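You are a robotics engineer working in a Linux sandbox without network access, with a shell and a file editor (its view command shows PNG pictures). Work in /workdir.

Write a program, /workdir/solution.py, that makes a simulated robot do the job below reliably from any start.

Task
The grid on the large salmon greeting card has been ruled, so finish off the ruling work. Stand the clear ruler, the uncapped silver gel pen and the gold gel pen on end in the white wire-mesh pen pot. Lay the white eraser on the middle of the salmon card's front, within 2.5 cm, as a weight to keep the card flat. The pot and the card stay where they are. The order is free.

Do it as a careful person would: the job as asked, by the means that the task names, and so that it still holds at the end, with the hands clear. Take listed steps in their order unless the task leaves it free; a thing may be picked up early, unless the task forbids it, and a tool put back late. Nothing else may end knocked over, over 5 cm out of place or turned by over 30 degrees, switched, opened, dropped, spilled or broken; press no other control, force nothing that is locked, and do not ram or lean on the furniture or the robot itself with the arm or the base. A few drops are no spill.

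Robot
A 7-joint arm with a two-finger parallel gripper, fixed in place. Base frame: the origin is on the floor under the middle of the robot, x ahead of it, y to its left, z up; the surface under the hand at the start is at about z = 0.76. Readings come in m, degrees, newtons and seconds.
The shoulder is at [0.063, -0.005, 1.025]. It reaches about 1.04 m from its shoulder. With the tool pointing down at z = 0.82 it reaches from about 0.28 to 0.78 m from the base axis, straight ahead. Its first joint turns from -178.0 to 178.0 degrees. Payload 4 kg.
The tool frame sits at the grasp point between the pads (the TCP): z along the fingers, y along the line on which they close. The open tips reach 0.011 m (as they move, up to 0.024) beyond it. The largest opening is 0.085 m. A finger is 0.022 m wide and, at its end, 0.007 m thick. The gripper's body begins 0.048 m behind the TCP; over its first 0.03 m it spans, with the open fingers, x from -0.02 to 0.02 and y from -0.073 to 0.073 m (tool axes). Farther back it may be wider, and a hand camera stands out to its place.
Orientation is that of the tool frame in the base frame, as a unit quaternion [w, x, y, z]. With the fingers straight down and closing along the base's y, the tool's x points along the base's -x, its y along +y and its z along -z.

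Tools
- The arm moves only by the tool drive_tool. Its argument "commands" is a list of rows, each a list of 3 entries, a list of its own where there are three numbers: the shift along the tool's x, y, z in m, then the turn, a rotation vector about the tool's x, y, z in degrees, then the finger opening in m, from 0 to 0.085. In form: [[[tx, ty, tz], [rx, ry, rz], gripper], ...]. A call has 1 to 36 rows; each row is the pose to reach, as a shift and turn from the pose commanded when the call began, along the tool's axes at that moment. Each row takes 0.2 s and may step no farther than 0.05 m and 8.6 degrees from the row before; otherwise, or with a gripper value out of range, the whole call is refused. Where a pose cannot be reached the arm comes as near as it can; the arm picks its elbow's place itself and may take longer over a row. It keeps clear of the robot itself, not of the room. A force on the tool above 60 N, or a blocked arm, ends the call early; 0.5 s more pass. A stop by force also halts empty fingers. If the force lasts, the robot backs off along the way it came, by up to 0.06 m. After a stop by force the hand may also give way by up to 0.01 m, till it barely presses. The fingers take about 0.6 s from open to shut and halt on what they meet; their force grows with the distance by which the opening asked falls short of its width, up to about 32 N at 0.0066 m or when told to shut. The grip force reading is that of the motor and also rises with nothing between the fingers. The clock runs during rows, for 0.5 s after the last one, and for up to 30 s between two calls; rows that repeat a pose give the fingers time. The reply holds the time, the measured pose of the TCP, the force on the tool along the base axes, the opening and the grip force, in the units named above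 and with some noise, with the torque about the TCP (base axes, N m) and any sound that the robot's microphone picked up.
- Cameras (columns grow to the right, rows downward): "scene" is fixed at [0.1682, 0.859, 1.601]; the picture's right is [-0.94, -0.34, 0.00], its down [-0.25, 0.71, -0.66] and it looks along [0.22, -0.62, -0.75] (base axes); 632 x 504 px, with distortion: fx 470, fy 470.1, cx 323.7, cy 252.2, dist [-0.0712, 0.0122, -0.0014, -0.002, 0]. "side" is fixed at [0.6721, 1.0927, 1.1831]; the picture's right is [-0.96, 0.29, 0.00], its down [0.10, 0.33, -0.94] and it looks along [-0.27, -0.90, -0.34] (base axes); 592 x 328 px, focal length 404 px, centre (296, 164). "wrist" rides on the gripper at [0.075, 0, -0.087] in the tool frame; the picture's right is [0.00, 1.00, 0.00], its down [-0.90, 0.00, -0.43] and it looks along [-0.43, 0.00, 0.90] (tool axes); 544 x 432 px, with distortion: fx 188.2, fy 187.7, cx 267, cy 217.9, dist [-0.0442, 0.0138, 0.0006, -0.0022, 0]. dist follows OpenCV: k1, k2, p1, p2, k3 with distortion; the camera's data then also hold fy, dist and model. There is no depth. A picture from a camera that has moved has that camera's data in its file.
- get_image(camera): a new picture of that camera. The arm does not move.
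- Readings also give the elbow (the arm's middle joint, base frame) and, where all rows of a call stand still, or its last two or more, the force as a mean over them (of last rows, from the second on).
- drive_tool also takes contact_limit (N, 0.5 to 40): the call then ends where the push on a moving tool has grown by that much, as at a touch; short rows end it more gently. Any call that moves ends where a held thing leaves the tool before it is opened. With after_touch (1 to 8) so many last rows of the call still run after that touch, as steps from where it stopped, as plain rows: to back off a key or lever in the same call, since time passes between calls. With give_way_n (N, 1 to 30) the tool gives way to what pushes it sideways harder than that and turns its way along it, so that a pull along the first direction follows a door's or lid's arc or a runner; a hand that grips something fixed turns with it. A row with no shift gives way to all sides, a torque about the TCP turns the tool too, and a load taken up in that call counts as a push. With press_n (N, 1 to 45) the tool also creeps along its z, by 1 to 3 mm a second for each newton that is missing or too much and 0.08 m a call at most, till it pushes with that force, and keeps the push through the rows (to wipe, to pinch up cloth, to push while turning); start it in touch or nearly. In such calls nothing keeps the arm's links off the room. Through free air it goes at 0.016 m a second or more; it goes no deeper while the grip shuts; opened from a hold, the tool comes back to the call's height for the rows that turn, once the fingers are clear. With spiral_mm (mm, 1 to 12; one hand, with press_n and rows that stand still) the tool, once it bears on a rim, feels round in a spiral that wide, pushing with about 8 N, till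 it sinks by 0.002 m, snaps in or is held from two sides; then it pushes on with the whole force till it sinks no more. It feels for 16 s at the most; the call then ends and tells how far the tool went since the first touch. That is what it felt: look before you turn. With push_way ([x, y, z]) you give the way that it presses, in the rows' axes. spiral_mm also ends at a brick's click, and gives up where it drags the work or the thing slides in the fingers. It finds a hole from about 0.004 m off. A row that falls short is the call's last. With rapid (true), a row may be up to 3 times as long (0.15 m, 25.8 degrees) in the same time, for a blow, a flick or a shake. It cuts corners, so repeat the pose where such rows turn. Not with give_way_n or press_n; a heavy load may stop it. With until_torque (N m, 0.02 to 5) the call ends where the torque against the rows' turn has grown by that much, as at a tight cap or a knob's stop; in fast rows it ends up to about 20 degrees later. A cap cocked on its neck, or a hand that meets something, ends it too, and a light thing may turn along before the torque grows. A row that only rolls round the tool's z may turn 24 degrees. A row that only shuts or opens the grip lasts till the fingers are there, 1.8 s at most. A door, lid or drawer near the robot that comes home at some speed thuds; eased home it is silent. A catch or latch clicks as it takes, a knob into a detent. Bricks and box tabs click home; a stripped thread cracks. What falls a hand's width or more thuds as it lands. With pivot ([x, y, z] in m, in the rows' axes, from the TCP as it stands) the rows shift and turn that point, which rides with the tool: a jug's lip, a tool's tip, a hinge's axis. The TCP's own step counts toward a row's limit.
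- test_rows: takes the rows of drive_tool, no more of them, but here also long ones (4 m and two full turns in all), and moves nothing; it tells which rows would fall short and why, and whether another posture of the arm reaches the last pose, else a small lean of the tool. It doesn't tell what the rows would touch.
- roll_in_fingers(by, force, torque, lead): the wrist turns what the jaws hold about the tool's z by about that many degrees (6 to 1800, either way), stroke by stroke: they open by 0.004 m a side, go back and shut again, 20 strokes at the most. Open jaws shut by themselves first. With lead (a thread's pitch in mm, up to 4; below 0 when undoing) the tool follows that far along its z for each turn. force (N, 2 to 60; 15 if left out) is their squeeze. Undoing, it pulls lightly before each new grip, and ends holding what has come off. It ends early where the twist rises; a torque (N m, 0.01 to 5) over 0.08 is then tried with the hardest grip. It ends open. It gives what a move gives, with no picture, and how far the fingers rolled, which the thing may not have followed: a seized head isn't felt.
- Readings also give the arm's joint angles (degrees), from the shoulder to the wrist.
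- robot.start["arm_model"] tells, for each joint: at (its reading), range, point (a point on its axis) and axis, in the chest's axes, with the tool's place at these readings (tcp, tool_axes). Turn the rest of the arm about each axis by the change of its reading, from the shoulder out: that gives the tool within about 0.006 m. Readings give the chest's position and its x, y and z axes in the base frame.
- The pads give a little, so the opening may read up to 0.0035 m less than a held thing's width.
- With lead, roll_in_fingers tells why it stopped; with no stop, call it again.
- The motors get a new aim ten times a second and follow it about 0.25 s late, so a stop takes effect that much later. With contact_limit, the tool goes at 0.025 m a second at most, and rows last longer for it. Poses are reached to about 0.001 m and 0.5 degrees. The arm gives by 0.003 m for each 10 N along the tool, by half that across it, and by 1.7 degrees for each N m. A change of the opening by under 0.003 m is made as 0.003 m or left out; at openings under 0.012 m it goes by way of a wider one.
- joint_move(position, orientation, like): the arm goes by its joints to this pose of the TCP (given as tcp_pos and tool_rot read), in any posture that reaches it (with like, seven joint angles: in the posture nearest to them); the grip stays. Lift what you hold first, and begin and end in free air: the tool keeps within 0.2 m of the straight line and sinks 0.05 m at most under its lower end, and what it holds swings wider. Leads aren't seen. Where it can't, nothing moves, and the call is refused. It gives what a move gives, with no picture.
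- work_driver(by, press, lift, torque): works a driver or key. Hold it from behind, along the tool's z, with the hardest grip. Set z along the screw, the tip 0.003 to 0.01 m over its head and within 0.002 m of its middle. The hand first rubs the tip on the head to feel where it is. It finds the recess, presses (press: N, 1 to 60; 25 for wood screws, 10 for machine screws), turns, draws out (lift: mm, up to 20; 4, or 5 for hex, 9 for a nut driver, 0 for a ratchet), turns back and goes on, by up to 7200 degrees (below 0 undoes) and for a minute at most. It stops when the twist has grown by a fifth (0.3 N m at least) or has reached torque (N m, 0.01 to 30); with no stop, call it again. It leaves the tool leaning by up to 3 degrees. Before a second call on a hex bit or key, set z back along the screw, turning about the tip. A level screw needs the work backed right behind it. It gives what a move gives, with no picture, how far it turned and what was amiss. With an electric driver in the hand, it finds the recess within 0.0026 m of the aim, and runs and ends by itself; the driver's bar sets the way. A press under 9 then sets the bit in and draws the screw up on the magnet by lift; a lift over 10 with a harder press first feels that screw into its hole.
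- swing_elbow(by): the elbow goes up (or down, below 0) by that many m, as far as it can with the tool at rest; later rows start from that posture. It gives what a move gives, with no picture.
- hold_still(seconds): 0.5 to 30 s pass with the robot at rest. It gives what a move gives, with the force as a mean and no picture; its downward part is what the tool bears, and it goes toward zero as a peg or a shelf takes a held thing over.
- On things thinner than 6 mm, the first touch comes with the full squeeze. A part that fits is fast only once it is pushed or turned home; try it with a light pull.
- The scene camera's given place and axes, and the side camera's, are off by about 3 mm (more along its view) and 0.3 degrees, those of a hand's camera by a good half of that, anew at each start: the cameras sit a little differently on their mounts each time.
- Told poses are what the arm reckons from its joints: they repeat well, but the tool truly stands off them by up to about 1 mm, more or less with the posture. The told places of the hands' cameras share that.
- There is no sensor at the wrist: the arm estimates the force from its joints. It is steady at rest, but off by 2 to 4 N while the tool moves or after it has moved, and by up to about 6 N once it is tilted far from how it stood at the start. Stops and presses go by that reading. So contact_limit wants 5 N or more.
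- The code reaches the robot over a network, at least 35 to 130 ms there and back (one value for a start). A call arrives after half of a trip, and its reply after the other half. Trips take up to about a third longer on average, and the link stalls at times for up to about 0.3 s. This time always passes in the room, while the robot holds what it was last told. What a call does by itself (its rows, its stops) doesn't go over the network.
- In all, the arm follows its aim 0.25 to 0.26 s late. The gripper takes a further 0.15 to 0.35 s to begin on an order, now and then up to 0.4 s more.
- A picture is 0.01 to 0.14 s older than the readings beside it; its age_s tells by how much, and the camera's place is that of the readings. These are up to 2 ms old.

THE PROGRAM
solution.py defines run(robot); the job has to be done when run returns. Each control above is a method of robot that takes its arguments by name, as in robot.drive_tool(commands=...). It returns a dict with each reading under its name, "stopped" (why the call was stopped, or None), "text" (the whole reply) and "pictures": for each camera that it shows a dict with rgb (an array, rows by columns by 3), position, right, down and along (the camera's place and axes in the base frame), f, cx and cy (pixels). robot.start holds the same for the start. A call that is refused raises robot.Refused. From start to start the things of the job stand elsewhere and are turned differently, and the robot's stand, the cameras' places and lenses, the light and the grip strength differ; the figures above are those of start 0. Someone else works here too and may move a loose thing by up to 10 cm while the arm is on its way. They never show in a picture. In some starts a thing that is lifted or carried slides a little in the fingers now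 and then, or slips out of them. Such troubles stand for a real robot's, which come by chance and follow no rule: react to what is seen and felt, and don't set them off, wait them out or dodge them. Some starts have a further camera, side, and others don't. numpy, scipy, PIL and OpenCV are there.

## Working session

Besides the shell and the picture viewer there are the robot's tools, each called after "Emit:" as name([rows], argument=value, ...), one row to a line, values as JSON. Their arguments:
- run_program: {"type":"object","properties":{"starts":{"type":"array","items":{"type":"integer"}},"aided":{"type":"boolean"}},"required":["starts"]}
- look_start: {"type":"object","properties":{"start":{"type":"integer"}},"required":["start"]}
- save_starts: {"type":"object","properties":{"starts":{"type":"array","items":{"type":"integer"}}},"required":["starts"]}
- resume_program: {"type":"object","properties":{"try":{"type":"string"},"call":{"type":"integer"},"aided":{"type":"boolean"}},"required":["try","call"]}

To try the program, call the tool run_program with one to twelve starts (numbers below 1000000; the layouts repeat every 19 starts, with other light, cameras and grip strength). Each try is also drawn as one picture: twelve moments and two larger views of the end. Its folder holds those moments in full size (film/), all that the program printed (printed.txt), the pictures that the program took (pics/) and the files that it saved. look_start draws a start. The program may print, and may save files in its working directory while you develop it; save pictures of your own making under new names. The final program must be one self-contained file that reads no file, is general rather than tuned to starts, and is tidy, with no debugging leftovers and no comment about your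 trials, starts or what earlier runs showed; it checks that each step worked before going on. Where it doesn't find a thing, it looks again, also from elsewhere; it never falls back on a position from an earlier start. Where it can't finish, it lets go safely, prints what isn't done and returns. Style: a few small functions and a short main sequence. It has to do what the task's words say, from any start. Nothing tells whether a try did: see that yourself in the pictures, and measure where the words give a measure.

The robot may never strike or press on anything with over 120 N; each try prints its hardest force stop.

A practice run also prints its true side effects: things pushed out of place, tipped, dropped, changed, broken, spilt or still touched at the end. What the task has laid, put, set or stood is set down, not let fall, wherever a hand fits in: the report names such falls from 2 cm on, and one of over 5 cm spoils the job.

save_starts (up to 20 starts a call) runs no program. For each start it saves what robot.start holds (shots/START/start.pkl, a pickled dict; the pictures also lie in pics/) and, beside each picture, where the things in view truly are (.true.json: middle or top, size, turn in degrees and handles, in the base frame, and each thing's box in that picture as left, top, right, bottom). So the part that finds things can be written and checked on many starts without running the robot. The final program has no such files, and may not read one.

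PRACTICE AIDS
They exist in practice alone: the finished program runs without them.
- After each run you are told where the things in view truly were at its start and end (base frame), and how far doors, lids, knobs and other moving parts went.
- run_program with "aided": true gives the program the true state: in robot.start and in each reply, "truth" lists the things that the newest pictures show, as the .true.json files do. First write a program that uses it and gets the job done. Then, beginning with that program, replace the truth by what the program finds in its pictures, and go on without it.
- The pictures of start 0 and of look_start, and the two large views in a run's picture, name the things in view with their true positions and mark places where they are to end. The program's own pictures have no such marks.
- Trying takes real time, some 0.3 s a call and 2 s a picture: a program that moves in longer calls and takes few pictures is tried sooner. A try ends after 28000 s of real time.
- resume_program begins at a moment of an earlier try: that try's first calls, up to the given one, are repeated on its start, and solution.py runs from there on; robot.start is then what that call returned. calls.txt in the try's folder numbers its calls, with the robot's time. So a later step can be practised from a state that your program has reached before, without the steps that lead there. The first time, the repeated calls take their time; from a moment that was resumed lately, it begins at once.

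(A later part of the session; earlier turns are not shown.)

View /workdir/runs/037_start394/film.png

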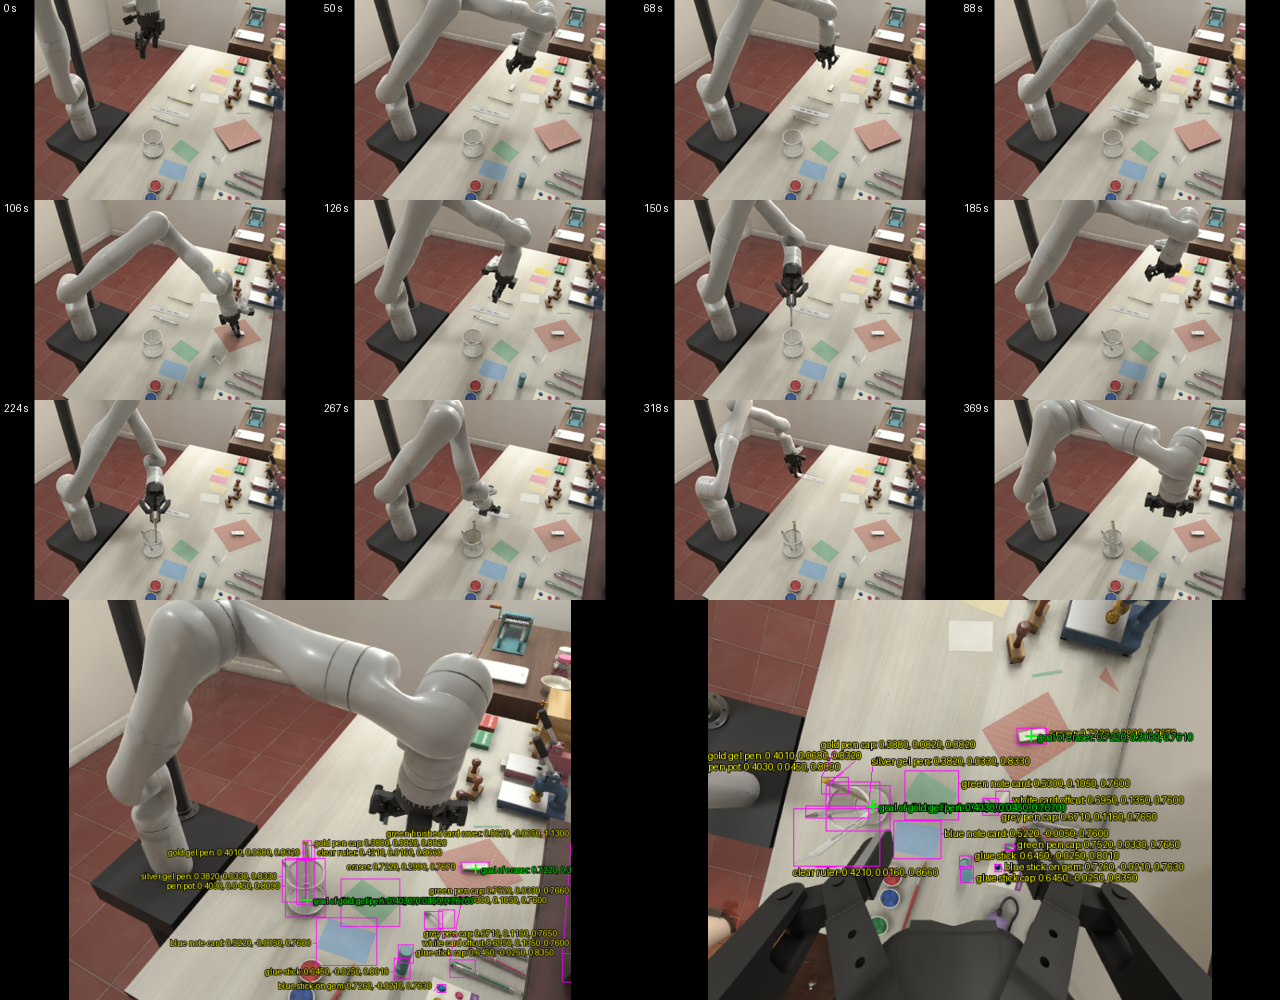

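View /workdir/runs/037_start391/film.png

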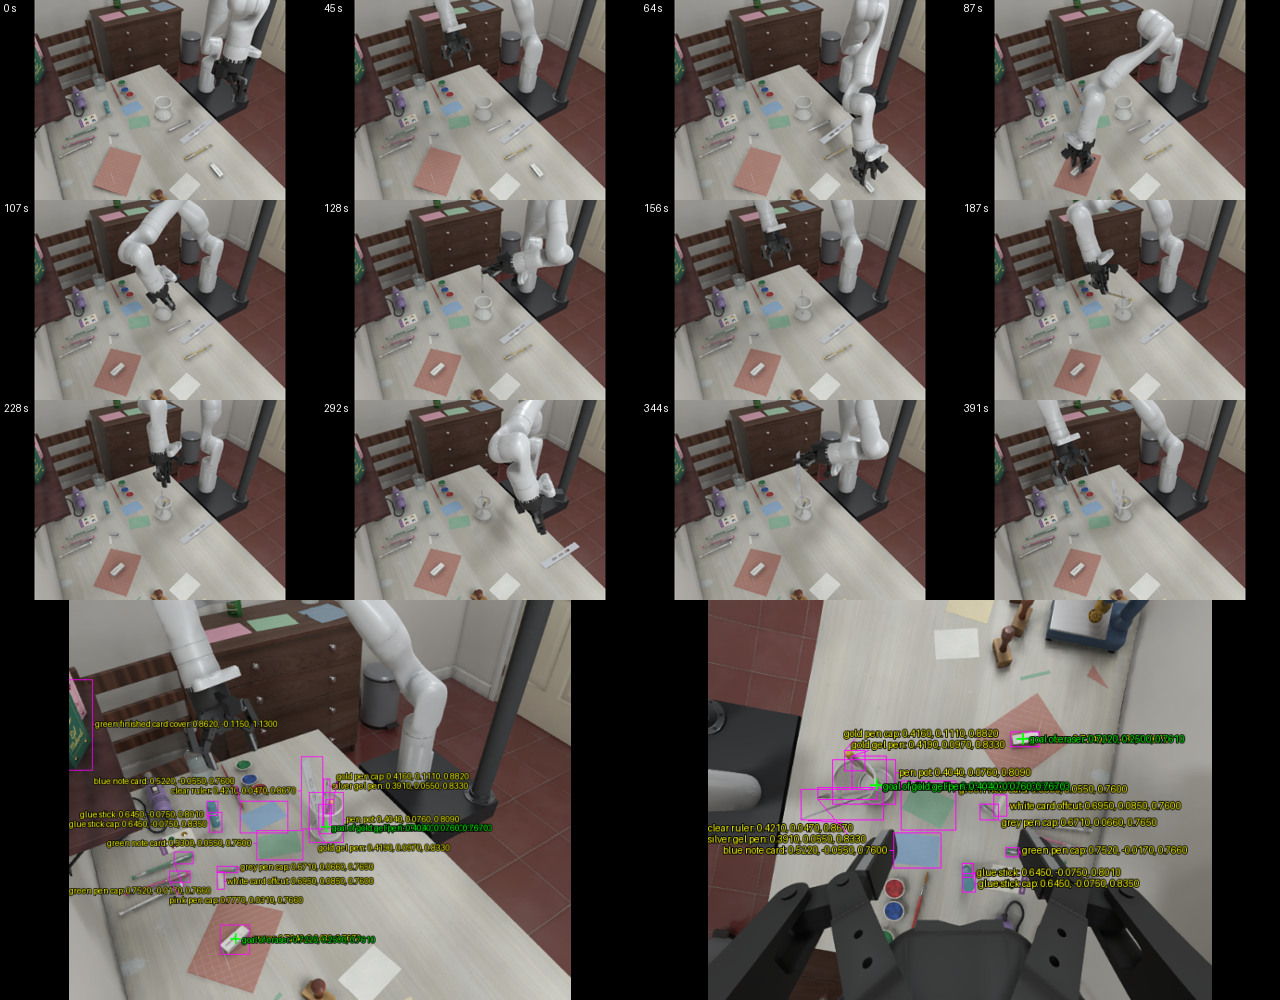

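```bash
cd /workdir && for s in runs/036_* runs/037_*; do echo "$s $(wc -l < $s/calls.txt) $(md5sum < $s/solution.py | cut -c1-8)"; done; cat solution.py
```

```text
runs/036_start380 179 dcc0f03e
runs/036_start381 168 dcc0f03e
runs/036_start382 163 dcc0f03e
runs/036_start383 168 dcc0f03e
runs/036_start384 163 dcc0f03e
runs/036_start385 223 dcc0f03e
runs/036_start386 163 dcc0f03e
runs/036_start387 185 dcc0f03e
runs/036_start388 171 dcc0f03e
runs/036_start389 172 dcc0f03e
runs/037_start390 192 dcc0f03e
runs/037_start391 208 dcc0f03e
runs/037_start392 164 dcc0f03e
runs/037_start393 162 dcc0f03e
runs/037_start394 185 dcc0f03e
runs/037_start395 175 dcc0f03e
runs/037_start396 166 dcc0f03e
runs/037_start397 166 dcc0f03e
runs/037_start398 164 dcc0f03e
runs/037_start399 172 dcc0f03e
"""Lays the eraser on the salmon card and stands both gel pens and the ruler in the pen pot.

Everything is found with the wrist camera. The ruler is too thin to be pinched off the table,
so it is first slid part way over the table's edge.
"""
from collections import namedtuple
from functools import lru_cache

import cv2
import numpy as np
from scipy.spatial.transform import Rotation

ERASER, SILVER, GOLD, RULER = "eraser", "silver gel pen", "gold gel pen", "clear ruler"
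POT, CARD, EDGE, TIPPED = "pen pot", "salmon card", "table's edge", "eraser on its narrow side"

# Heights above the floor and sizes, in m.
TABLE, CARD_TOP, POT_FLOOR, POT_RIM, PEN_TOPS, RULER_TOP = 0.760, 0.765, 0.764, 0.858, 0.9, 0.98
POT_RADIUS, CARD_SIDES = 0.040, (0.14, 0.185)
LENGTH = {ERASER: 0.062, TIPPED: 0.062, SILVER: 0.141, GOLD: 0.150, RULER: 0.210}
WIDTH = {ERASER: 0.022, TIPPED: 0.012, SILVER: 0.009, GOLD: 0.012, RULER: 0.032}
FACE = {ERASER: 0.012, TIPPED: 0.022, SILVER: 0.0045, GOLD: 0.005, RULER: 0.001}

# The arm, and the hand in the tool frame.
SHOULDER, UPPER_ARM, FOREARM, WRIST_TO_TCP = np.array([0.06, 0.0, 1.025]), 0.421, 0.314, 0.31
OPEN, OPEN_TIP = 0.085, np.array([0.0086, 0.0428, 0.011])
SHUT_TIP, HOLE_CORNER = 0.0235, np.array([-0.011, 0, 0.0185])
# Balls (x, y, z, radius) that enclose the fingers, their links, the cameras and the wrist.
HAND_BALLS = np.array(
    [(0, side * y, z, r) for side in (-1, 1)
     for y, z, r in ((0.02, 0.008, 0.016), (0.035, -0.02, 0.018), (0.05, -0.06, 0.022))]
    + [(0.075, 0, -0.097, 0.03), (-0.055, 0, -0.11, 0.03)]
    + [(0, 0, z, 0.046) for z in (-0.09, -0.13, -0.18, -0.24)])

Place = namedtuple("Place", "xy angle")


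class Setback(Exception):
    """A step did not work out and has to be begun again."""


def wrap(angle, period=360):
    return (angle + period / 2) % period - period / 2


def direction(angle):
    return np.array([np.cos(np.radians(angle)), np.sin(np.radians(angle))])


def bearing(vector):
    return np.degrees(np.arctan2(vector[1], vector[0]))


def distance(a, b):
    return np.linalg.norm(a - b, axis=-1)


def at(xy, z):
    return np.array([xy[0], xy[1], z])


def turned(axis, angle):
    return Rotation.from_euler(axis, angle, degrees=True).as_matrix()


# ---------------------------------------------------------------- moving

def tool_axes(angles):
    """Tool axes for (heading, pitch, roll). The camera sits opposite the heading; at pitch 0 the
    fingers point down, at 90 along the heading; roll turns the hand about the heading."""
    heading, pitch, roll = angles
    return turned("ZXY", [heading, roll, 180 - pitch])


def outward(xy):
    return bearing(xy[:2] - SHOULDER[:2])


def drawn_in(xy, z):
    """The point at height z above xy, or nearer the shoulder where the arm would be stretched."""
    return at(xy[:2] - max(distance(xy[:2], SHOULDER[:2]) - 0.58, 0) * direction(outward(xy)), z)


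def in_range(heading, xy):
    """The heading, give or take whole turns, that the last joint can reach above xy."""
    middle = outward(xy) - 180
    return middle + wrap(heading - middle)


def posture(tcp, angles):
    """Joint angles that reach a pose with the elbow up."""
    axes = tool_axes(angles)
    wrist = tcp - WRIST_TO_TCP * axes[:, 2] - SHOULDER
    reach = np.linalg.norm(wrist)
    bend = np.arccos(np.clip((reach**2 - UPPER_ARM**2 - FOREARM**2) / (2 * UPPER_ARM * FOREARM), -1, 1))
    lean = np.arccos(wrist[2] / reach) - np.arctan2(FOREARM * np.sin(bend), UPPER_ARM + FOREARM * np.cos(bend))
    swing, lean, bend = bearing(wrist), np.degrees(lean), np.degrees(bend)
    twist, flex, spin = Rotation.from_matrix(turned("ZY", [swing, lean + bend]).T @ axes).as_euler("ZYZ", degrees=True)
    spin = 180 + angles[0] - swing + wrap(swing - angles[0] - spin)
    return np.array([swing, lean, 0, bend, -twist, flex, spin])


def joint_room(tcp, angles):
    """Degrees left to the nearest joint limit in a pose. The first joint stays clear of the mast.
    A swing of the elbow gains the wrist a little room, above all when the wrist is nearly straight."""
    q = posture(tcp, angles)
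    spin = max(170 - abs(q[6]), (195 - abs(q[6])) / 3)
    wrist = max(min(170 - abs(q[4]), spin), (45 - q[5]) / 10)
    return min(105 - q[0], 145 - q[3], q[3] - 10, 117 - q[5], wrist)


class Hand:
    """The robot's hand, moved in the base frame."""

    def __init__(self, robot):
        self.robot, self.opening, self.angles = robot, OPEN, np.zeros(3)
        self.camera_error = np.zeros(3)
        self.read(robot.start)

    def read(self, reply):
        turn = Rotation.from_quat(np.roll(reply["tool_rot"], -1))
        heading, roll, flip = turn.as_euler("ZXY", degrees=True)
        near = self.angles[0]
        self.angles = np.array([near + wrap(heading - near), wrap(180 - flip), roll])
        self.tcp, self.axes = np.array(reply["tcp_pos"]), turn.as_matrix()
        self.width, self.stopped = reply["gripper_width"], reply["stopped"]

    def point(self, offset):
        return self.tcp + self.axes @ offset

    def row(self, pose, offset):
        axes = tool_axes(pose[3:])
        shift = self.axes.T @ (pose[:3] - axes @ offset - self.tcp)
        turn = Rotation.from_matrix(self.axes.T @ axes).as_rotvec(degrees=True)
        return [shift.tolist(), turn.tolist(), self.opening]

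    def move(self, target, angles=None, offset=np.zeros(3), step=0.04, turn=7, **options):
        """Takes the tool point `offset` straight to `target` while the angles change evenly."""
        first = np.r_[self.point(offset), self.angles]
        last = np.r_[target, self.angles if angles is None else angles]
        swept = np.abs(last - first)[3:].sum()
        length = distance(last[:3], first[:3]) + np.radians(swept) * np.linalg.norm(offset)
        count = int(np.ceil(max(length / step, swept / turn, 1)))
        poses = np.linspace(first, last, count + 1)[1:]
        for part in np.array_split(poses, int(np.ceil(max(count / 34, swept / 150)))):
            self.read(self.robot.drive_tool(commands=[self.row(pose, offset) for pose in part], **options))
            if self.stopped:
                if "contact_limit" in options:
                    return
                raise Setback(f"the move was {self.stopped}")
            if distance(self.point(offset), part[-1, :3]) > 0.01:
                raise Setback("the arm fell short of a pose")

    def lift(self, by, **options):
        self.move(self.tcp + [0, 0, by], **options)

    def rise(self, z):
        """Goes up; once above the pot's rim the fingers come to point nearly down."""
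        heading, pitch, _ = self.angles
        if self.tcp[2] < 0.87:
            self.move(at(self.tcp, 0.88), step=0.025)
        if self.tcp[2] < z - 0.005:
            self.move(drawn_in(self.tcp, z), (heading, max(pitch, -10), 0))
        if pitch > 0:
            self.move(self.tcp, (heading, -10, 0))

    def touch_down(self, depth):
        """Sinks until something is felt; tells whether that happened within `depth`."""
        self.lift(-depth, step=0.003, contact_limit=5)
        return bool(self.stopped)

    def grip(self, *openings):
        self.opening = openings[-1]
        rows = [[[0, 0, 0], [0, 0, 0], opening] for opening in openings for _ in range(3)]
        self.read(self.robot.drive_tool(commands=rows))

    def holds(self, name):
        return self.opening == 0 and abs(self.width - WIDTH[name]) < 0.005

    def jump(self, tcp, angles):
        """Goes by the joints, which also brings the elbow back up."""
        turn = np.roll(Rotation.from_matrix(tool_axes(angles)).as_quat(), 1)
        reply = self.robot.joint_move(position=tcp.tolist(), orientation=turn.tolist(),
                                      like=posture(tcp, angles).tolist())
        self.angles = np.array(angles)
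        self.read(reply)

    def look(self):
        """A picture of the wrist camera, together with the state of the hand."""
        picture = self.robot.get_image(camera="wrist")["pictures"]["wrist"]
        return dict(picture, position=picture["position"] + self.axes @ self.camera_error,
                    tcp=self.tcp, axes=self.axes, opening=self.width)


# ---------------------------------------------------------------- seeing

# How things look from above, as bars: from, to, half width in mm, and colour relative to the table's.
LOOKS = {
    ERASER: [(-32, 32, 18, 0.96), (-35, 35, 14, 0.64), (-31, 31, 11, 1.15)],
    TIPPED: [(-36, 36, 18, 0.88), (-34, 34, 12, 0.72), (-31, 31, 6, 1.2)],
    SILVER: [(-67, 69, 11, 0.92), (-70, 58, 7.5, 0.88), (-62, 53, 3.8, (1.08, 1.1, 1.14)),
             (-46, 59, 1, (1.27, 1.35, 1.5)), (-70.5, -61, 4.5, (0.62, 0.66, 0.74)), (54, 64, 3.5, 0.73),
             (64, 70.5, 1.2, 0.53)],
    GOLD: [(-72, 78, 10.5, 0.92), (-75, 73, 6.5, 0.88), (-65, -43, 3, 1.05), (-42, 48, 2.5, (1.3, 1.1, 0.62)),
           (45, 74, 7, 0.75), (-77, -67, 4, (1.18, 0.98, 0.58)), (66, 75, 7, (1.12, 0.9, 0.46))],
    RULER: [(-105, 105, 16, (1.06, 1.1, 1.2))],
}
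RULER_HOLES = (-38, 0, 38)
# Ends, and the ruler's row of holes, count several times over: from, to, half width in mm, and factor.
STRESS = {ERASER: (28, 60, 20, 2), TIPPED: (28, 60, 20, 2), SILVER: (55, 90, 20, 2), GOLD: (55, 90, 20, 2),
          RULER: (0, 120, 9, 12)}
# Lightness, yellowness and redness from red, green and blue.
TINTS = np.float32([(1 / 3, 1 / 3, 1 / 3), (0, 1, -1), (1, -1.3, 0.3)]).T
WEIGHTS = {ERASER: (1, 1, 1.5, 1, 0.65), TIPPED: (1, 1, 1.5, 1, 0.65), SILVER: (1, 1, 1, 2, 2),
           GOLD: (1, 1, 1, 2, 3), RULER: (1, 1, 0.3, 0.5, 0.3)}
# How much a place that is blown out to white still counts.
GLARE = {ERASER: 0.7, TIPPED: 0.7, SILVER: 0.8, GOLD: 1, RULER: 0.4}
# The score from which a fit counts as found.
FOUND = {ERASER: 0.5, TIPPED: 0.5, SILVER: 0.49, GOLD: 0.47, RULER: 0.45, POT: 0.3, CARD: 0.7, EDGE: 0.25}


def best_fit(fits):
    return max(fits, key=lambda fit: fit[0], default=(0, None))


def grid(middle, size, scale):
    return middle + scale * (np.indices((size, size))[::-1].transpose(1, 2, 0) - size // 2)


def plane_view(picture, middle, half, scale, axes=np.eye(3)):
    """The picture as it falls on the plane through `middle` along the first two axes.
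    Returns the logarithm of its colours and a mask of the places that the hand does not hide."""
    columns, rows = (np.arange(-round(h / scale), round(h / scale) + 1) * scale for h in half)
    rays = middle - picture["position"] + columns[None, :, None] * axes[:, 0] + rows[:, None, None] * axes[:, 1]
    depth = np.maximum(rays @ picture["along"], 1e-3)
    x, y = (np.clip(rays @ picture[axis] / depth, -2, 2) for axis in ("right", "down"))
    k1, k2, p1, p2, k3 = picture.get("dist", np.zeros(5))
    r2 = x * x + y * y
    radial = 1 + r2 * (k1 + r2 * (k2 + r2 * k3))
    u = picture["cx"] + picture["f"] * (x * radial + 2 * p1 * x * y + p2 * (r2 + 2 * x * x))
    v = picture["cy"] + picture.get("fy", picture["f"]) * (y * radial + p1 * (r2 + 2 * y * y) + 2 * p2 * x * y)
    height, width = picture["rgb"].shape[:2]
    beside = np.abs(x) - picture["opening"] / 0.29
    hand = (y > 0.6) | ((beside > 0) & (y > 0.06 + np.maximum(0.45 * (beside - 0.25), 0)))
    seen = (u > 1) & (u < width - 2) & (v > 1) & (v < height - 2) & ~hand
    colours = cv2.remap(np.float32(picture["rgb"]), np.float32(u), np.float32(v), cv2.INTER_LINEAR,
                        borderMode=cv2.BORDER_REPLICATE)
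    return np.log(colours + 8), seen


def camera_error(pictures):
    """How far the camera sits from its told place, judged by where the open fingertips show."""
    picture = dict(pictures[0], rgb=np.max([picture["rgb"] for picture in pictures], axis=0))
    tcp, axes, scale = picture["tcp"], picture["axes"], 0.00025
    y, x = np.mgrid[-8:9, -40:41]
    corner = ((x < 0) & (abs(y) < 5)) * -np.sign(y) / 40 + ((y > 0) & (abs(x) < 5)) * np.sign(x) / 8
    tips = []
    for mirror in np.array([(1, 1, 1), (1, -1, 1)]):
        colours, _ = plane_view(picture, tcp + axes @ (OPEN_TIP * mirror), (0.018, 0.01), scale, axes * mirror)
        match = cv2.matchTemplate(np.exp(colours.mean(axis=2)), np.float32(corner), cv2.TM_CCORR)
        tips.append((OPEN_TIP + at(grid(0, len(match), scale).reshape(-1, 2)[match.argmax()], 0)) * mirror)
    told = axes.T @ (picture["position"] - tcp)
    shrink = 2 * OPEN_TIP[1] / distance(*tips)
    return OPEN_TIP * (1, 0, 1) - shrink * (np.mean(tips, axis=0) - told) - told


def features(colours, seen, scale):
    """Edge direction (two layers), and lightness, yellowness and redness against the surroundings."""
    blurred = cv2.GaussianBlur(colours, (0, 0), max(0.0007 / scale, 0.7))
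    tints = (blurred - np.median(blurred, axis=(0, 1))) @ TINTS
    dx, dy = (cv2.Sobel(tints[..., :2], -1, *order, scale=1 / 8) for order in ((1, 0), (0, 1)))
    energy = (dx * dx + dy * dy).sum(axis=2)
    energy += max(3 * np.median(energy[seen]) if seen.any() else 0, (6 * scale) ** 2)
    edges = np.dstack([(dx * dx - dy * dy).sum(axis=2), (2 * dx * dy).sum(axis=2)]) / energy[..., None]
    coarse = np.uint8(np.clip(tints * 100 + 128, 0, 255))
    contrast = tints - (cv2.medianBlur(coarse, int(0.04 / scale) * 2 + 1) - 127.5) / 100
    return np.float32(np.dstack([edges, 0.7 * np.tanh(contrast / (0.2, 0.12, 0.25))]) * seen[..., None])


@lru_cache(maxsize=None)
def pattern(name, scale, angle):
    """The features of a drawing of the thing, and how much each of them counts."""
    points = grid(0, 6 * round((LENGTH[name] / 2 + 0.02) / scale) + 3, scale / 3 * 1000)
    along, across = points @ direction(angle), np.abs(points @ direction(angle + 90))
    drawing = np.ones(along.shape + (3,), np.float32)
    for first, last, half, colour in LOOKS[name]:
        drawing[(along > first) & (along < last) & (across < half)] = colour
    for hole in RULER_HOLES * (name == RULER):
        drawing[np.hypot((along - hole) / 15, across / 5.5) < 1] = 1
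    drawing = cv2.GaussianBlur(np.log(drawing), (0, 0), 1.5)[1::3, 1::3]
    window = ((np.abs(along) < LENGTH[name] * 500 + 12) & (across < WIDTH[name] * 500 + 7))[1::3, 1::3]
    box = tuple(slice(index.min(), index.max() + 1) for index in np.nonzero(window))
    layers = features(drawing, window, scale)[box] * np.float32(WEIGHTS[name])
    first, last, half, stress = STRESS[name]
    stressed = ((np.abs(along) >= first) & (np.abs(along) < last) & (across < half))[1::3, 1::3]
< truncated lines 315-599 >
...pening, back=0.0):
    """Brings the open hand just over a thing, and follows it until the picture agrees."""
    hand, place = job.hand, job.places[name]
    for _ in range(6):
        grip = plan(job, name, place)
        over = grip.tcp + at(back * direction(grip.angles[0]), 0.03)
        if hand.opening != opening:
            hand.grip(opening)
        if distance(over, hand.tcp) > 0.025 or np.abs(grip.angles - hand.angles).max() > 15:
            hand.rise(job.travel)
            hand.move(drawn_in(over, job.travel), grip.angles)
        hand.move(over, grip.angles, step=0.025)
        last, place = place, job.find_close(name)
        grip = plan(job, name, place)
        ready = np.abs(grip.angles - hand.angles).max() < 5 and hand.opening == opening
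        if ready and distance(place.xy, last.xy) < 0.005:
            return grip
    raise Setback(f"the {name} could not be fixed in the picture")


def close_on(job, name):
    """Shuts the fingers and notes how the thing lies in them."""
    hand = job.hand
    hand.grip(WIDTH[name] + 0.006, 0.0)
    back = direction(hand.angles[0] + 180)
    expected = hand.tcp[:2] + ((job.places[name].xy - hand.tcp[:2]) @ back) * back
    picture = hand.look()
    _, place = close_fit(picture, name, Place(expected, hand.angles[0]))
    if not hand.holds(name) or distance(place.xy, expected) > 0.01:
        raise Setback(f"the {name} is not in the fingers as planned")
    tilt = -hand.angles[1]
    axis = turned("Y", -tilt)[:, 0]
    middle = hand.axes.T @ (at(place.xy, TABLE + FACE[name]) - hand.tcp) * (1, 0, 1)
    reach = middle[0] / axis[0]
    length = reach + LENGTH[name] / 2
    job.hold = Hold(name, middle - reach * axis, tilt, length, (picture, tilt, length), Grip(hand.tcp, hand.angles))


def pick_up(job, name, plan):
    hand = job.hand
    grip = approach(job, name, plan, WIDTH[name] + 0.024)
    hand.move(grip.tcp + [0, 0, 0.017], grip.angles, step=0.01)
    hand.touch_down(0.022)
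    hand.lift(0.0012)
    close_on(job, name)
    hand.lift(0.01)
    hand.move(drawn_in(hand.tcp, job.travel), step=0.025)


def check_held(job):
    if not job.hand.holds(job.hold.name):
        raise Setback(f"the {job.hold.name} has slipped out")


def let_go(job):
    """Opens the fingers a little and takes them up out of the way."""
    name, job.hold = job.hold.name, None
    job.hand.grip(WIDTH[name] + 0.008, WIDTH[name] + 0.02)
    job.hand.lift(0.04, step=0.01)


def recover(job):
    """Lays what is still in the fingers back where it was taken up, and frees the hand.
    The way down is slanted, so that a thing that hangs in the fingers is drawn out flat."""
    hand = job.hand
    if job.hold and hand.holds(job.hold.name):
        tcp, (heading, _, _) = job.hold.origin
        hand.rise(hand.tcp[2] + max(job.travel - 0.03 - hand.point(job.hold.point())[2], 0))
        hand.move(drawn_in(tcp[:2] - 0.07 * direction(heading), hand.tcp[2]), (heading, -min(job.hold.tilt, 40), 0))
        hand.move(tcp + at(-0.07 * direction(heading), 0.16))
        hand.move(tcp + [0, 0, 0.04], step=0.005, contact_limit=15)
        hand.touch_down(0.043)
        let_go(job)
    job.hold = None
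    hand.grip(min(hand.width + 0.015, OPEN))
    hand.rise(job.travel)


# ---------------------------------------------------------------- the eraser

def eraser_is_laid(job, picture):
    job.spot(picture, CARD)
    card = job.places[CARD].xy
    score, place = job.fit(picture, ERASER, card, 0.1)
    if score < FOUND[ERASER] - 0.1:
        return False
    job.places[ERASER] = place
    return distance(place.xy, card) < 0.018


def tip_back(job):
    """Rolls the eraser, if it has come to stand on its narrow side, back onto its face."""
    hand = job.hand
    job.places[TIPPED] = job.places[ERASER]
    job.find(TIPPED)
    grip = approach(job, TIPPED, eraser_grip, 0.036)
    hand.move(grip.tcp + [0, 0, 0.01], grip.angles, step=0.005, contact_limit=5)
    hand.grip(0.018, 0.0)
    if not hand.holds(TIPPED):
        raise Setback(f"the {TIPPED} is not in the fingers")
    base = hand.axes.T @ (at(job.places[TIPPED].xy, TABLE) - hand.tcp) * (1, 0, 1)
    rolled = easiest(job, [Grip(hand.tcp, hand.angles + (0, 0, roll)) for roll in (-42, 42)])
    hand.move(hand.point(base) + [0, 0, 0.005], rolled.angles, base, turn=4)
    hand.grip(0.02)
    hand.move(hand.point([0, 0, -0.04]), step=0.005)
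    job.places[ERASER] = job.places[TIPPED]
    job.find(ERASER)


def lay_eraser(job):
    hand = job.hand
    card = job.find(CARD).xy
    if not works(job, Job.find, ERASER):
        tip_back(job)
    pick_up(job, ERASER, eraser_grip)
    middle = job.hold.point(LENGTH[ERASER] / 2)
    angles = (outward(card) - 180, hand.angles[1], 0)
    before = at(card - 0.12 * direction(outward(card)), job.travel - 0.025)
    hand.move(before, angles, middle)
    card = job.places[CARD].xy if job.spot(hand.look(), CARD) else job.find(CARD).xy
    hand.move(at(card, 0.85), angles, middle, step=0.025)
    hand.move(at(card, CARD_TOP + 0.035), angles, middle, step=0.025)
    check_held(job)
    if not hand.touch_down(0.04):
        raise Setback("the card was not felt")
    hand.lift(0.001)
    let_go(job)
    hand.move(before, angles, middle, step=0.025)
    if not eraser_is_laid(job, hand.look()):
        raise Setback("the eraser is not on the middle of the card")


def check_eraser(job):
    """Lays the eraser anew unless it is still seen on the middle of the card."""
    card = job.places[CARD].xy
    if not any(eraser_is_laid(job, job.look_down(card, aside)) for aside in (0, 0.08)):
        lay_eraser(job)


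# ---------------------------------------------------------------- standing things in the pot

# Where a foot is set down, in m ahead and to the left of the pot's middle, and the lean (pitch, roll)
# given before letting go. The pens lean apart and leave the far side free for the ruler.
# Each first choice is tried twice, as the force reading can feign a touch.
FIRST_PEN = 2 * [((0.002, 0.002), (0, 13))] + [((-0.008, 0.01), (5, 11))]
SECOND_PEN = 2 * [((0.007, 0.015), (7, -7))] + [((-0.012, 0.012), (5, 11)), ((0.012, -0.012), (0, -12))]
RULER_SLOTS = 2 * [((0.021, 0), (-6, 0))] + [((0.025, 0), (-6, 0)), ((0.014, 0), (-6, 0))]


def pot_heading(pot):
    """The heading from which the arm has most room to work over the pot."""
    return max(outward(pot) + np.arange(-110, -50, 5),
               key=lambda heading: min(joint_room(at(pot, z), (heading, 75, 0)) for z in (0.88, 1.07)))


def measure_hold(job):
    """Nods the hand, so that only the held thing stays put in the pictures, and sees how it has slid.
    A fit that bears out the last one counts for more."""
    hand, tcp, angles = job.hand, job.hand.tcp, job.hand.angles
    for _ in range(2):
        pictures = [hand.look()]
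        for nod in ((2, -3, 0), (-2, -6, 0)):
            hand.move(tcp, angles + nod)
            pictures.append(hand.look())
        check_held(job)
        score, hold = hold_fit(pictures, job.hold)
        if score + 0.08 * (distance(hold.point(), job.hold.point()) < 0.012) > 0.28:
            job.hold = hold
            return pictures[0]
        hand.move(tcp, angles)
    raise Setback(f"the {job.hold.name} could not be made out in the fingers")


def seat(job, xy, heading):
    """Lowers the held thing upright at xy. Tells whether its foot came to rest on the pot's floor,
    or it left the fingers when it was already inside the pot."""
    hand, above = job.hand, max(job.pot_top, PEN_TOPS) + 0.015
    for _ in range(4):
        foot = job.hold.point()
        hand.move(at(xy, above), (heading, min(90 - job.hold.tilt, 82), 0), foot)
        measure_hold(job)
        if distance(job.hold.point(), foot) < 0.01:
            break
    foot = job.hold.point()
    hand.move(at(xy, above), (heading, min(90 - job.hold.tilt, 82), 0), foot)
    felt = hand.touch_down(above - POT_FLOOR + 0.02)
    if felt and hand.point(foot)[2] < (POT_FLOOR + 0.012 if hand.holds(job.hold.name) else POT_RIM):
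        return True
    check_held(job)
    hand.move(at(xy, above), offset=foot, step=0.02)
    return False


def lies_about(job, name):
    """Tells whether the thing shows on the table round the pot, at the same place from two sides."""
    picture = job.look_down(job.pot)
    job.spot(picture, POT)
    score, place = job.fit(picture, name, job.pot, 0.3)
    if score < FOUND[name] + 0.04:
        return False
    score, job.places[name] = close_fit(job.look_down(job.pot, aside=-0.1), name, place)
    return score > FOUND[name] + 0.04 and distance(job.places[name].xy, place.xy) < 0.006


def check_pot(job, picture):
    """Sees where the pot stands now. A faint fit will do where it bears out the last place."""
    score, place = job.fit(picture, POT, job.pot, 0.12)
    if score >= FOUND[POT]:
        job.places[POT] = place
    elif distance(place.xy, job.pot) > 0.01:
        job.find(POT)


def stand_in_pot(job, slots):
    hand, name = job.hand, job.hold.name
    heading = pot_heading(job.pot)
    ahead, left = direction(heading), direction(heading + 90)
    hand.move(at(job.pot + 0.05 * ahead + 0.085 * left, job.travel), (heading, -job.hold.tilt, 0))
    check_pot(job, measure_hold(job))
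    for spot, lean in slots:
        if seat(job, job.pot + spot[0] * ahead + spot[1] * left, heading):
            break
    else:
        raise Setback(f"the {name} did not reach the pot's floor")
    foot = job.hold.point()
    hand.move(hand.point(foot) + [0, 0, 0.002], hand.angles + (0, *lean), foot, turn=3, contact_limit=12)
    job.hold = None
    hand.grip(WIDTH[name] + 0.016)
    hand.lift(0.05, step=0.01)
    job.standing.append(name)
    if lies_about(job, name):
        job.standing.remove(name)
        raise Setback(f"the {name} is lying on the table")


def stand_pen(job, name):
    job.find(name)
    pick_up(job, name, pen_grip)
    stand_in_pot(job, SECOND_PEN if job.standing else FIRST_PEN)


# ---------------------------------------------------------------- the ruler

def hole_grip(xy, heading):
    """Pose with a corner of each finger in one of the ruler's outer holes."""
    angles = np.array([heading, -35, 0])
    return Grip(at(xy, TABLE) - tool_axes(angles) @ HOLE_CORNER, angles)


def slide_ease(job, way):
    """How much room the arm, the hand and the ruler have along a way of (x, y, heading) rows."""
    eases = [ease_above(job, hole_grip(row[:2], row[2]), top) for row, top in ((way[0], job.travel), (way[-1], 0.88))]
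    for x, y, heading in np.vstack([np.linspace(a, b, 9) for a, b in zip(way, way[1:])]):
        xy, along = np.array([x, y]), direction(heading + 90)
        nearest = xy + along * np.clip((job.pot - xy) @ along, -LENGTH[RULER] / 2, LENGTH[RULER] / 2)
        gap = distance(nearest, job.pot) - POT_RADIUS - WIDTH[RULER] / 2
        eases += [ease(job, hole_grip(xy, heading)), gap / 0.02]
    return min(eases)


def slide_way(job, place):
    """The shortest roomy way that leaves the ruler jutting straight out over the table's edge."""
    edge = job.places[EDGE]
    inward, side = direction(edge.angle), direction(edge.angle + 90)
    ways = []
    for offset in np.arange(max(0.38, job.pot @ side + 0.09), 0.6, 0.04):
        goal = edge.xy + (LENGTH[RULER] / 2 - OVERHANG) * inward + (offset - edge.xy @ side) * side
        for first in (in_range(place.angle + turn, place.xy) for turn in (90, -90)):
            for last in (in_range(edge.angle + turn, goal) for turn in (90, -90)):
                start, end = np.r_[place.xy, first], np.r_[goal, last]
                for moved, swung in ((0.5, 0.5), (0.7, 0.2), (0.3, 0.8), (1, 0), (0, 1)):
                    cost = distance(goal, place.xy) + abs(last - first) / 400 + abs(moved - swung) / 50
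                    ways.append((cost, [start, start + (end - start) * [moved, moved, swung], end]))
    fits = []
    for _, way in sorted(ways, key=lambda entry: entry[0]):
        fits.append((slide_ease(job, way), way))
        if fits[-1][0] >= 1:
            break
    room, way = best_fit(fits)
    if room <= 0:
        raise Setback("there is no room to slide the ruler")
    return way


def slide_ruler(job):
    """Pinches the ruler through its holes and slides it until one end juts over the table's edge."""
    hand = job.hand
    grip = approach(job, RULER, lambda job, _, place: hole_grip(place.xy, slide_way(job, place)[0][2]), 0.064, 0.03)
    way = slide_way(job, job.places[RULER])
    hand.move(grip.tcp + [0, 0, 0.01], grip.angles, step=0.015)
    hand.touch_down(0.018)
    hand.grip(0.052, 0.042)
    if hand.width < 0.045:
        raise Setback("the fingers missed the ruler's holes")
    hand.lift(0.0025)
    z = hand.point(HOLE_CORNER)[2]
    for x, y, heading in way[1:]:
        hand.move([x, y, z], (heading, -35, 0), HOLE_CORNER, step=0.01, turn=5)
    job.places[RULER] = Place(way[-1][:2], job.places[EDGE].angle)
    hand.grip(0.06)
    hand.lift(0.04, step=0.02)


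def stand_ruler(job):
    hand = job.hand
    job.find(RULER)
    slide_ruler(job)
    picture = job.look_down(job.places[RULER].xy)
    if not (job.spot(picture, RULER) and job.spot(picture, EDGE, near=RULER)):
        raise Setback("the ruler was not seen at the table's edge")
    grip = approach(job, RULER, overhang_grip, 0.05)
    hand.move(grip.tcp, grip.angles, step=0.004, contact_limit=6)
    if distance(hand.tcp, grip.tcp) > 0.004:
        raise Setback("the fingers did not get astride the ruler")
    close_on(job, RULER)
    hand.lift(0.015, step=0.01)
    hand.move(at(hand.tcp[:2] - 0.08 * direction(hand.angles[0]), job.travel), step=0.025)
    stand_in_pot(job, RULER_SLOTS)


# ---------------------------------------------------------------- the job

def get_bearings(job):
    job.survey([EDGE, POT, CARD, ERASER, SILVER, GOLD, RULER])
    job.find(POT)


def works(job, step, *arguments):
    try:
        step(job, *arguments)
    except (Setback, job.hand.robot.Refused) as trouble:
        print(f"Setback: {trouble}.")
        return False
    return True


def attempt(job, step, *arguments, tries=5):
    """Runs a step until it works, freeing the hand after each setback; tells whether it did."""
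    for _ in range(tries):
        if works(job, step, *arguments):
            return True
        if not any(works(job, recover) for _ in range(3)):
            break
    return False


def run(robot):
    job = Job(robot)
    if not attempt(job, get_bearings, tries=2):
        print("Not done: nothing was moved, as the pen pot was not found.")
        return
    attempt(job, lay_eraser)
    done = {}
    for pen in sorted((SILVER, GOLD), key=lambda pen: distance(job.places[pen].xy, job.pot)):
        done[pen] = attempt(job, stand_pen, pen)
    done[RULER] = attempt(job, stand_ruler, tries=6)
    done[ERASER] = attempt(job, check_eraser, tries=3)
    left = [name for name in done if not done[name]]
    print(f"Not done: the {', the '.join(left)} could not be put in place." if left else "Done.")
```

```bash
cd /workdir && for s in 036_start385 037_start394 037_start391; do echo "=== $s"; cut -c1-150 runs/$s/calls.txt | awk 'NR<=230' | grep -n -i -E "left|stop|held" | head -20; done; echo; head -5 runs/037_start394/calls.txt; ls runs/037_start394/pics | head -80
```

```text
=== 036_start385
=== 037_start394
=== 037_start391

1 3.6 s joint_move
2 3.6 s get_image
3 6.5 s joint_move
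4 6.5 s get_image
5 8.5 s joint_move
000_scene.json
000_scene.png
000_side.json
000_side.png
000_wrist.json
000_wrist.png
002_wrist.json
002_wrist.png
005_wrist.json
005_wrist.png
007_wrist.json
007_wrist.png
009_wrist.json
009_wrist.png
012_wrist.json
012_wrist.png
014_wrist.json
014_wrist.png
016_wrist.json
016_wrist.png
021_wrist.json
021_wrist.png
028_wrist.json
028_wrist.png
039_wrist.json
039_wrist.png
041_wrist.json
041_wrist.png
046_wrist.json
046_wrist.png
052_wrist.json
052_wrist.png
057_wrist.json
057_wrist.png
067_wrist.json
067_wrist.png
073_wrist.json
073_wrist.png
078_wrist.json
078_wrist.png
084_wrist.json
084_wrist.png
089_wrist.json
089_wrist.png
091_wrist.json
091_wrist.png
093_wrist.json
093_wrist.png
095_wrist.json
095_wrist.png
097_wrist.json
097_wrist.png
100_wrist.json
100_wrist.png
113_wrist.json
113_wrist.png
116_wrist.json
116_wrist.png
120_wrist.json
120_wrist.png
126_wrist.json
126_wrist.png
131_wrist.json
131_wrist.png
133_wrist.json
133_wrist.png
135_wrist.json
135_wrist.png
137_wrist.json
137_wrist.png
139_wrist.json
139_wrist.png
141_wrist.json
141_wrist.png
154_wrist.json
154_wrist.png
156_wrist.json
156_wrist.png
159_wrist.json
159_wrist.png
```

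View /workdir/runs/036_start385/film.png

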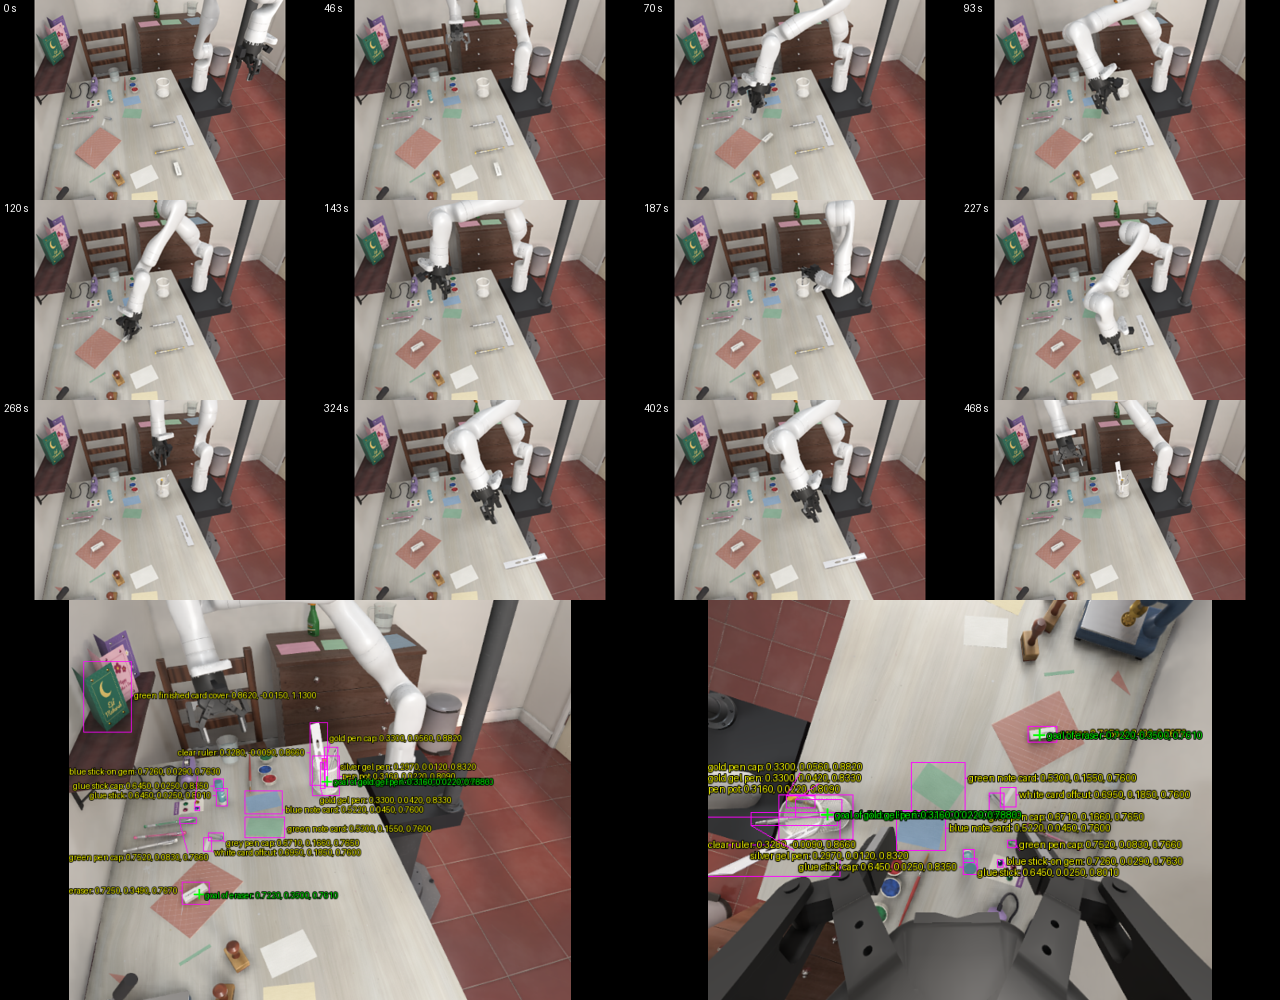

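```bash
cd /workdir && python3 - <<'E'
from PIL import Image, ImageDraw
import glob,os
def sheet(run, names, out, cols=4):
    ims=[]
    for n in names:
        im=Image.open(n).convert('RGB').resize((408,324))
        ImageDraw.Draw(im).text((4,4),os.path.basename(n),fill=(255,255,0))
        ims.append(im)
    rows=(len(ims)+cols-1)//cols
    S=Image.new('RGB',(408*cols,324*rows))
    for i,im in enumerate(ims): S.paste(im,(408*(i%cols),324*(i//cols)))
    S.save(out)
r='runs/037_start394/pics/'
sheet(r,[r+f'{i:03d}_wrist.png' for i in (16,21,28,39,41,46,52,57)],'/tmp/s394.png')
r='runs/037_start391/pics/'
n=sorted(glob.glob(r+'*_wrist.png'))
print(len(n),[os.path.basename(x)[:3] for x in n])
sheet(r,n[::3][:24],'/tmp/s391.png',cols=5)
E
sed -n 20,45p runs/037_start394/calls.txt
```

```text
59 ['000', '004', '006', '008', '011', '014', '016', '018', '023', '029', '032', '038', '043', '053', '059', '064', '070', '075', '077', '079', '082', '084', '086', '100', '102', '107', '113', '117', '120', '122', '124', '126', '128', '134', '136', '138', '151', '153', '159', '175', '180', '184', '188', '190', '192', '195', '197', '199', '204', '206', '208', '214', '216', '218', '223', '225', '227', '239', '242']
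20 58.0 s drive_tool
21 58.8 s drive_tool
22 61.9 s drive_tool
23 61.9 s get_image
24 62.8 s drive_tool
25 64.0 s drive_tool
26 65.8 s drive_tool
27 66.5 s drive_tool
28 67.7 s drive_tool
29 68.8 s drive_tool
30 70.9 s drive_tool
31 75.0 s joint_move
32 75.1 s get_image
33 77.4 s joint_move
34 77.5 s get_image
35 80.0 s drive_tool
36 81.9 s drive_tool
37 83.7 s drive_tool
38 83.7 s get_image
39 85.5 s drive_tool
40 88.0 s drive_tool
41 88.7 s drive_tool
42 91.3 s drive_tool
43 91.3 s get_image
44 92.2 s drive_tool
45 94.1 s drive_tool
```

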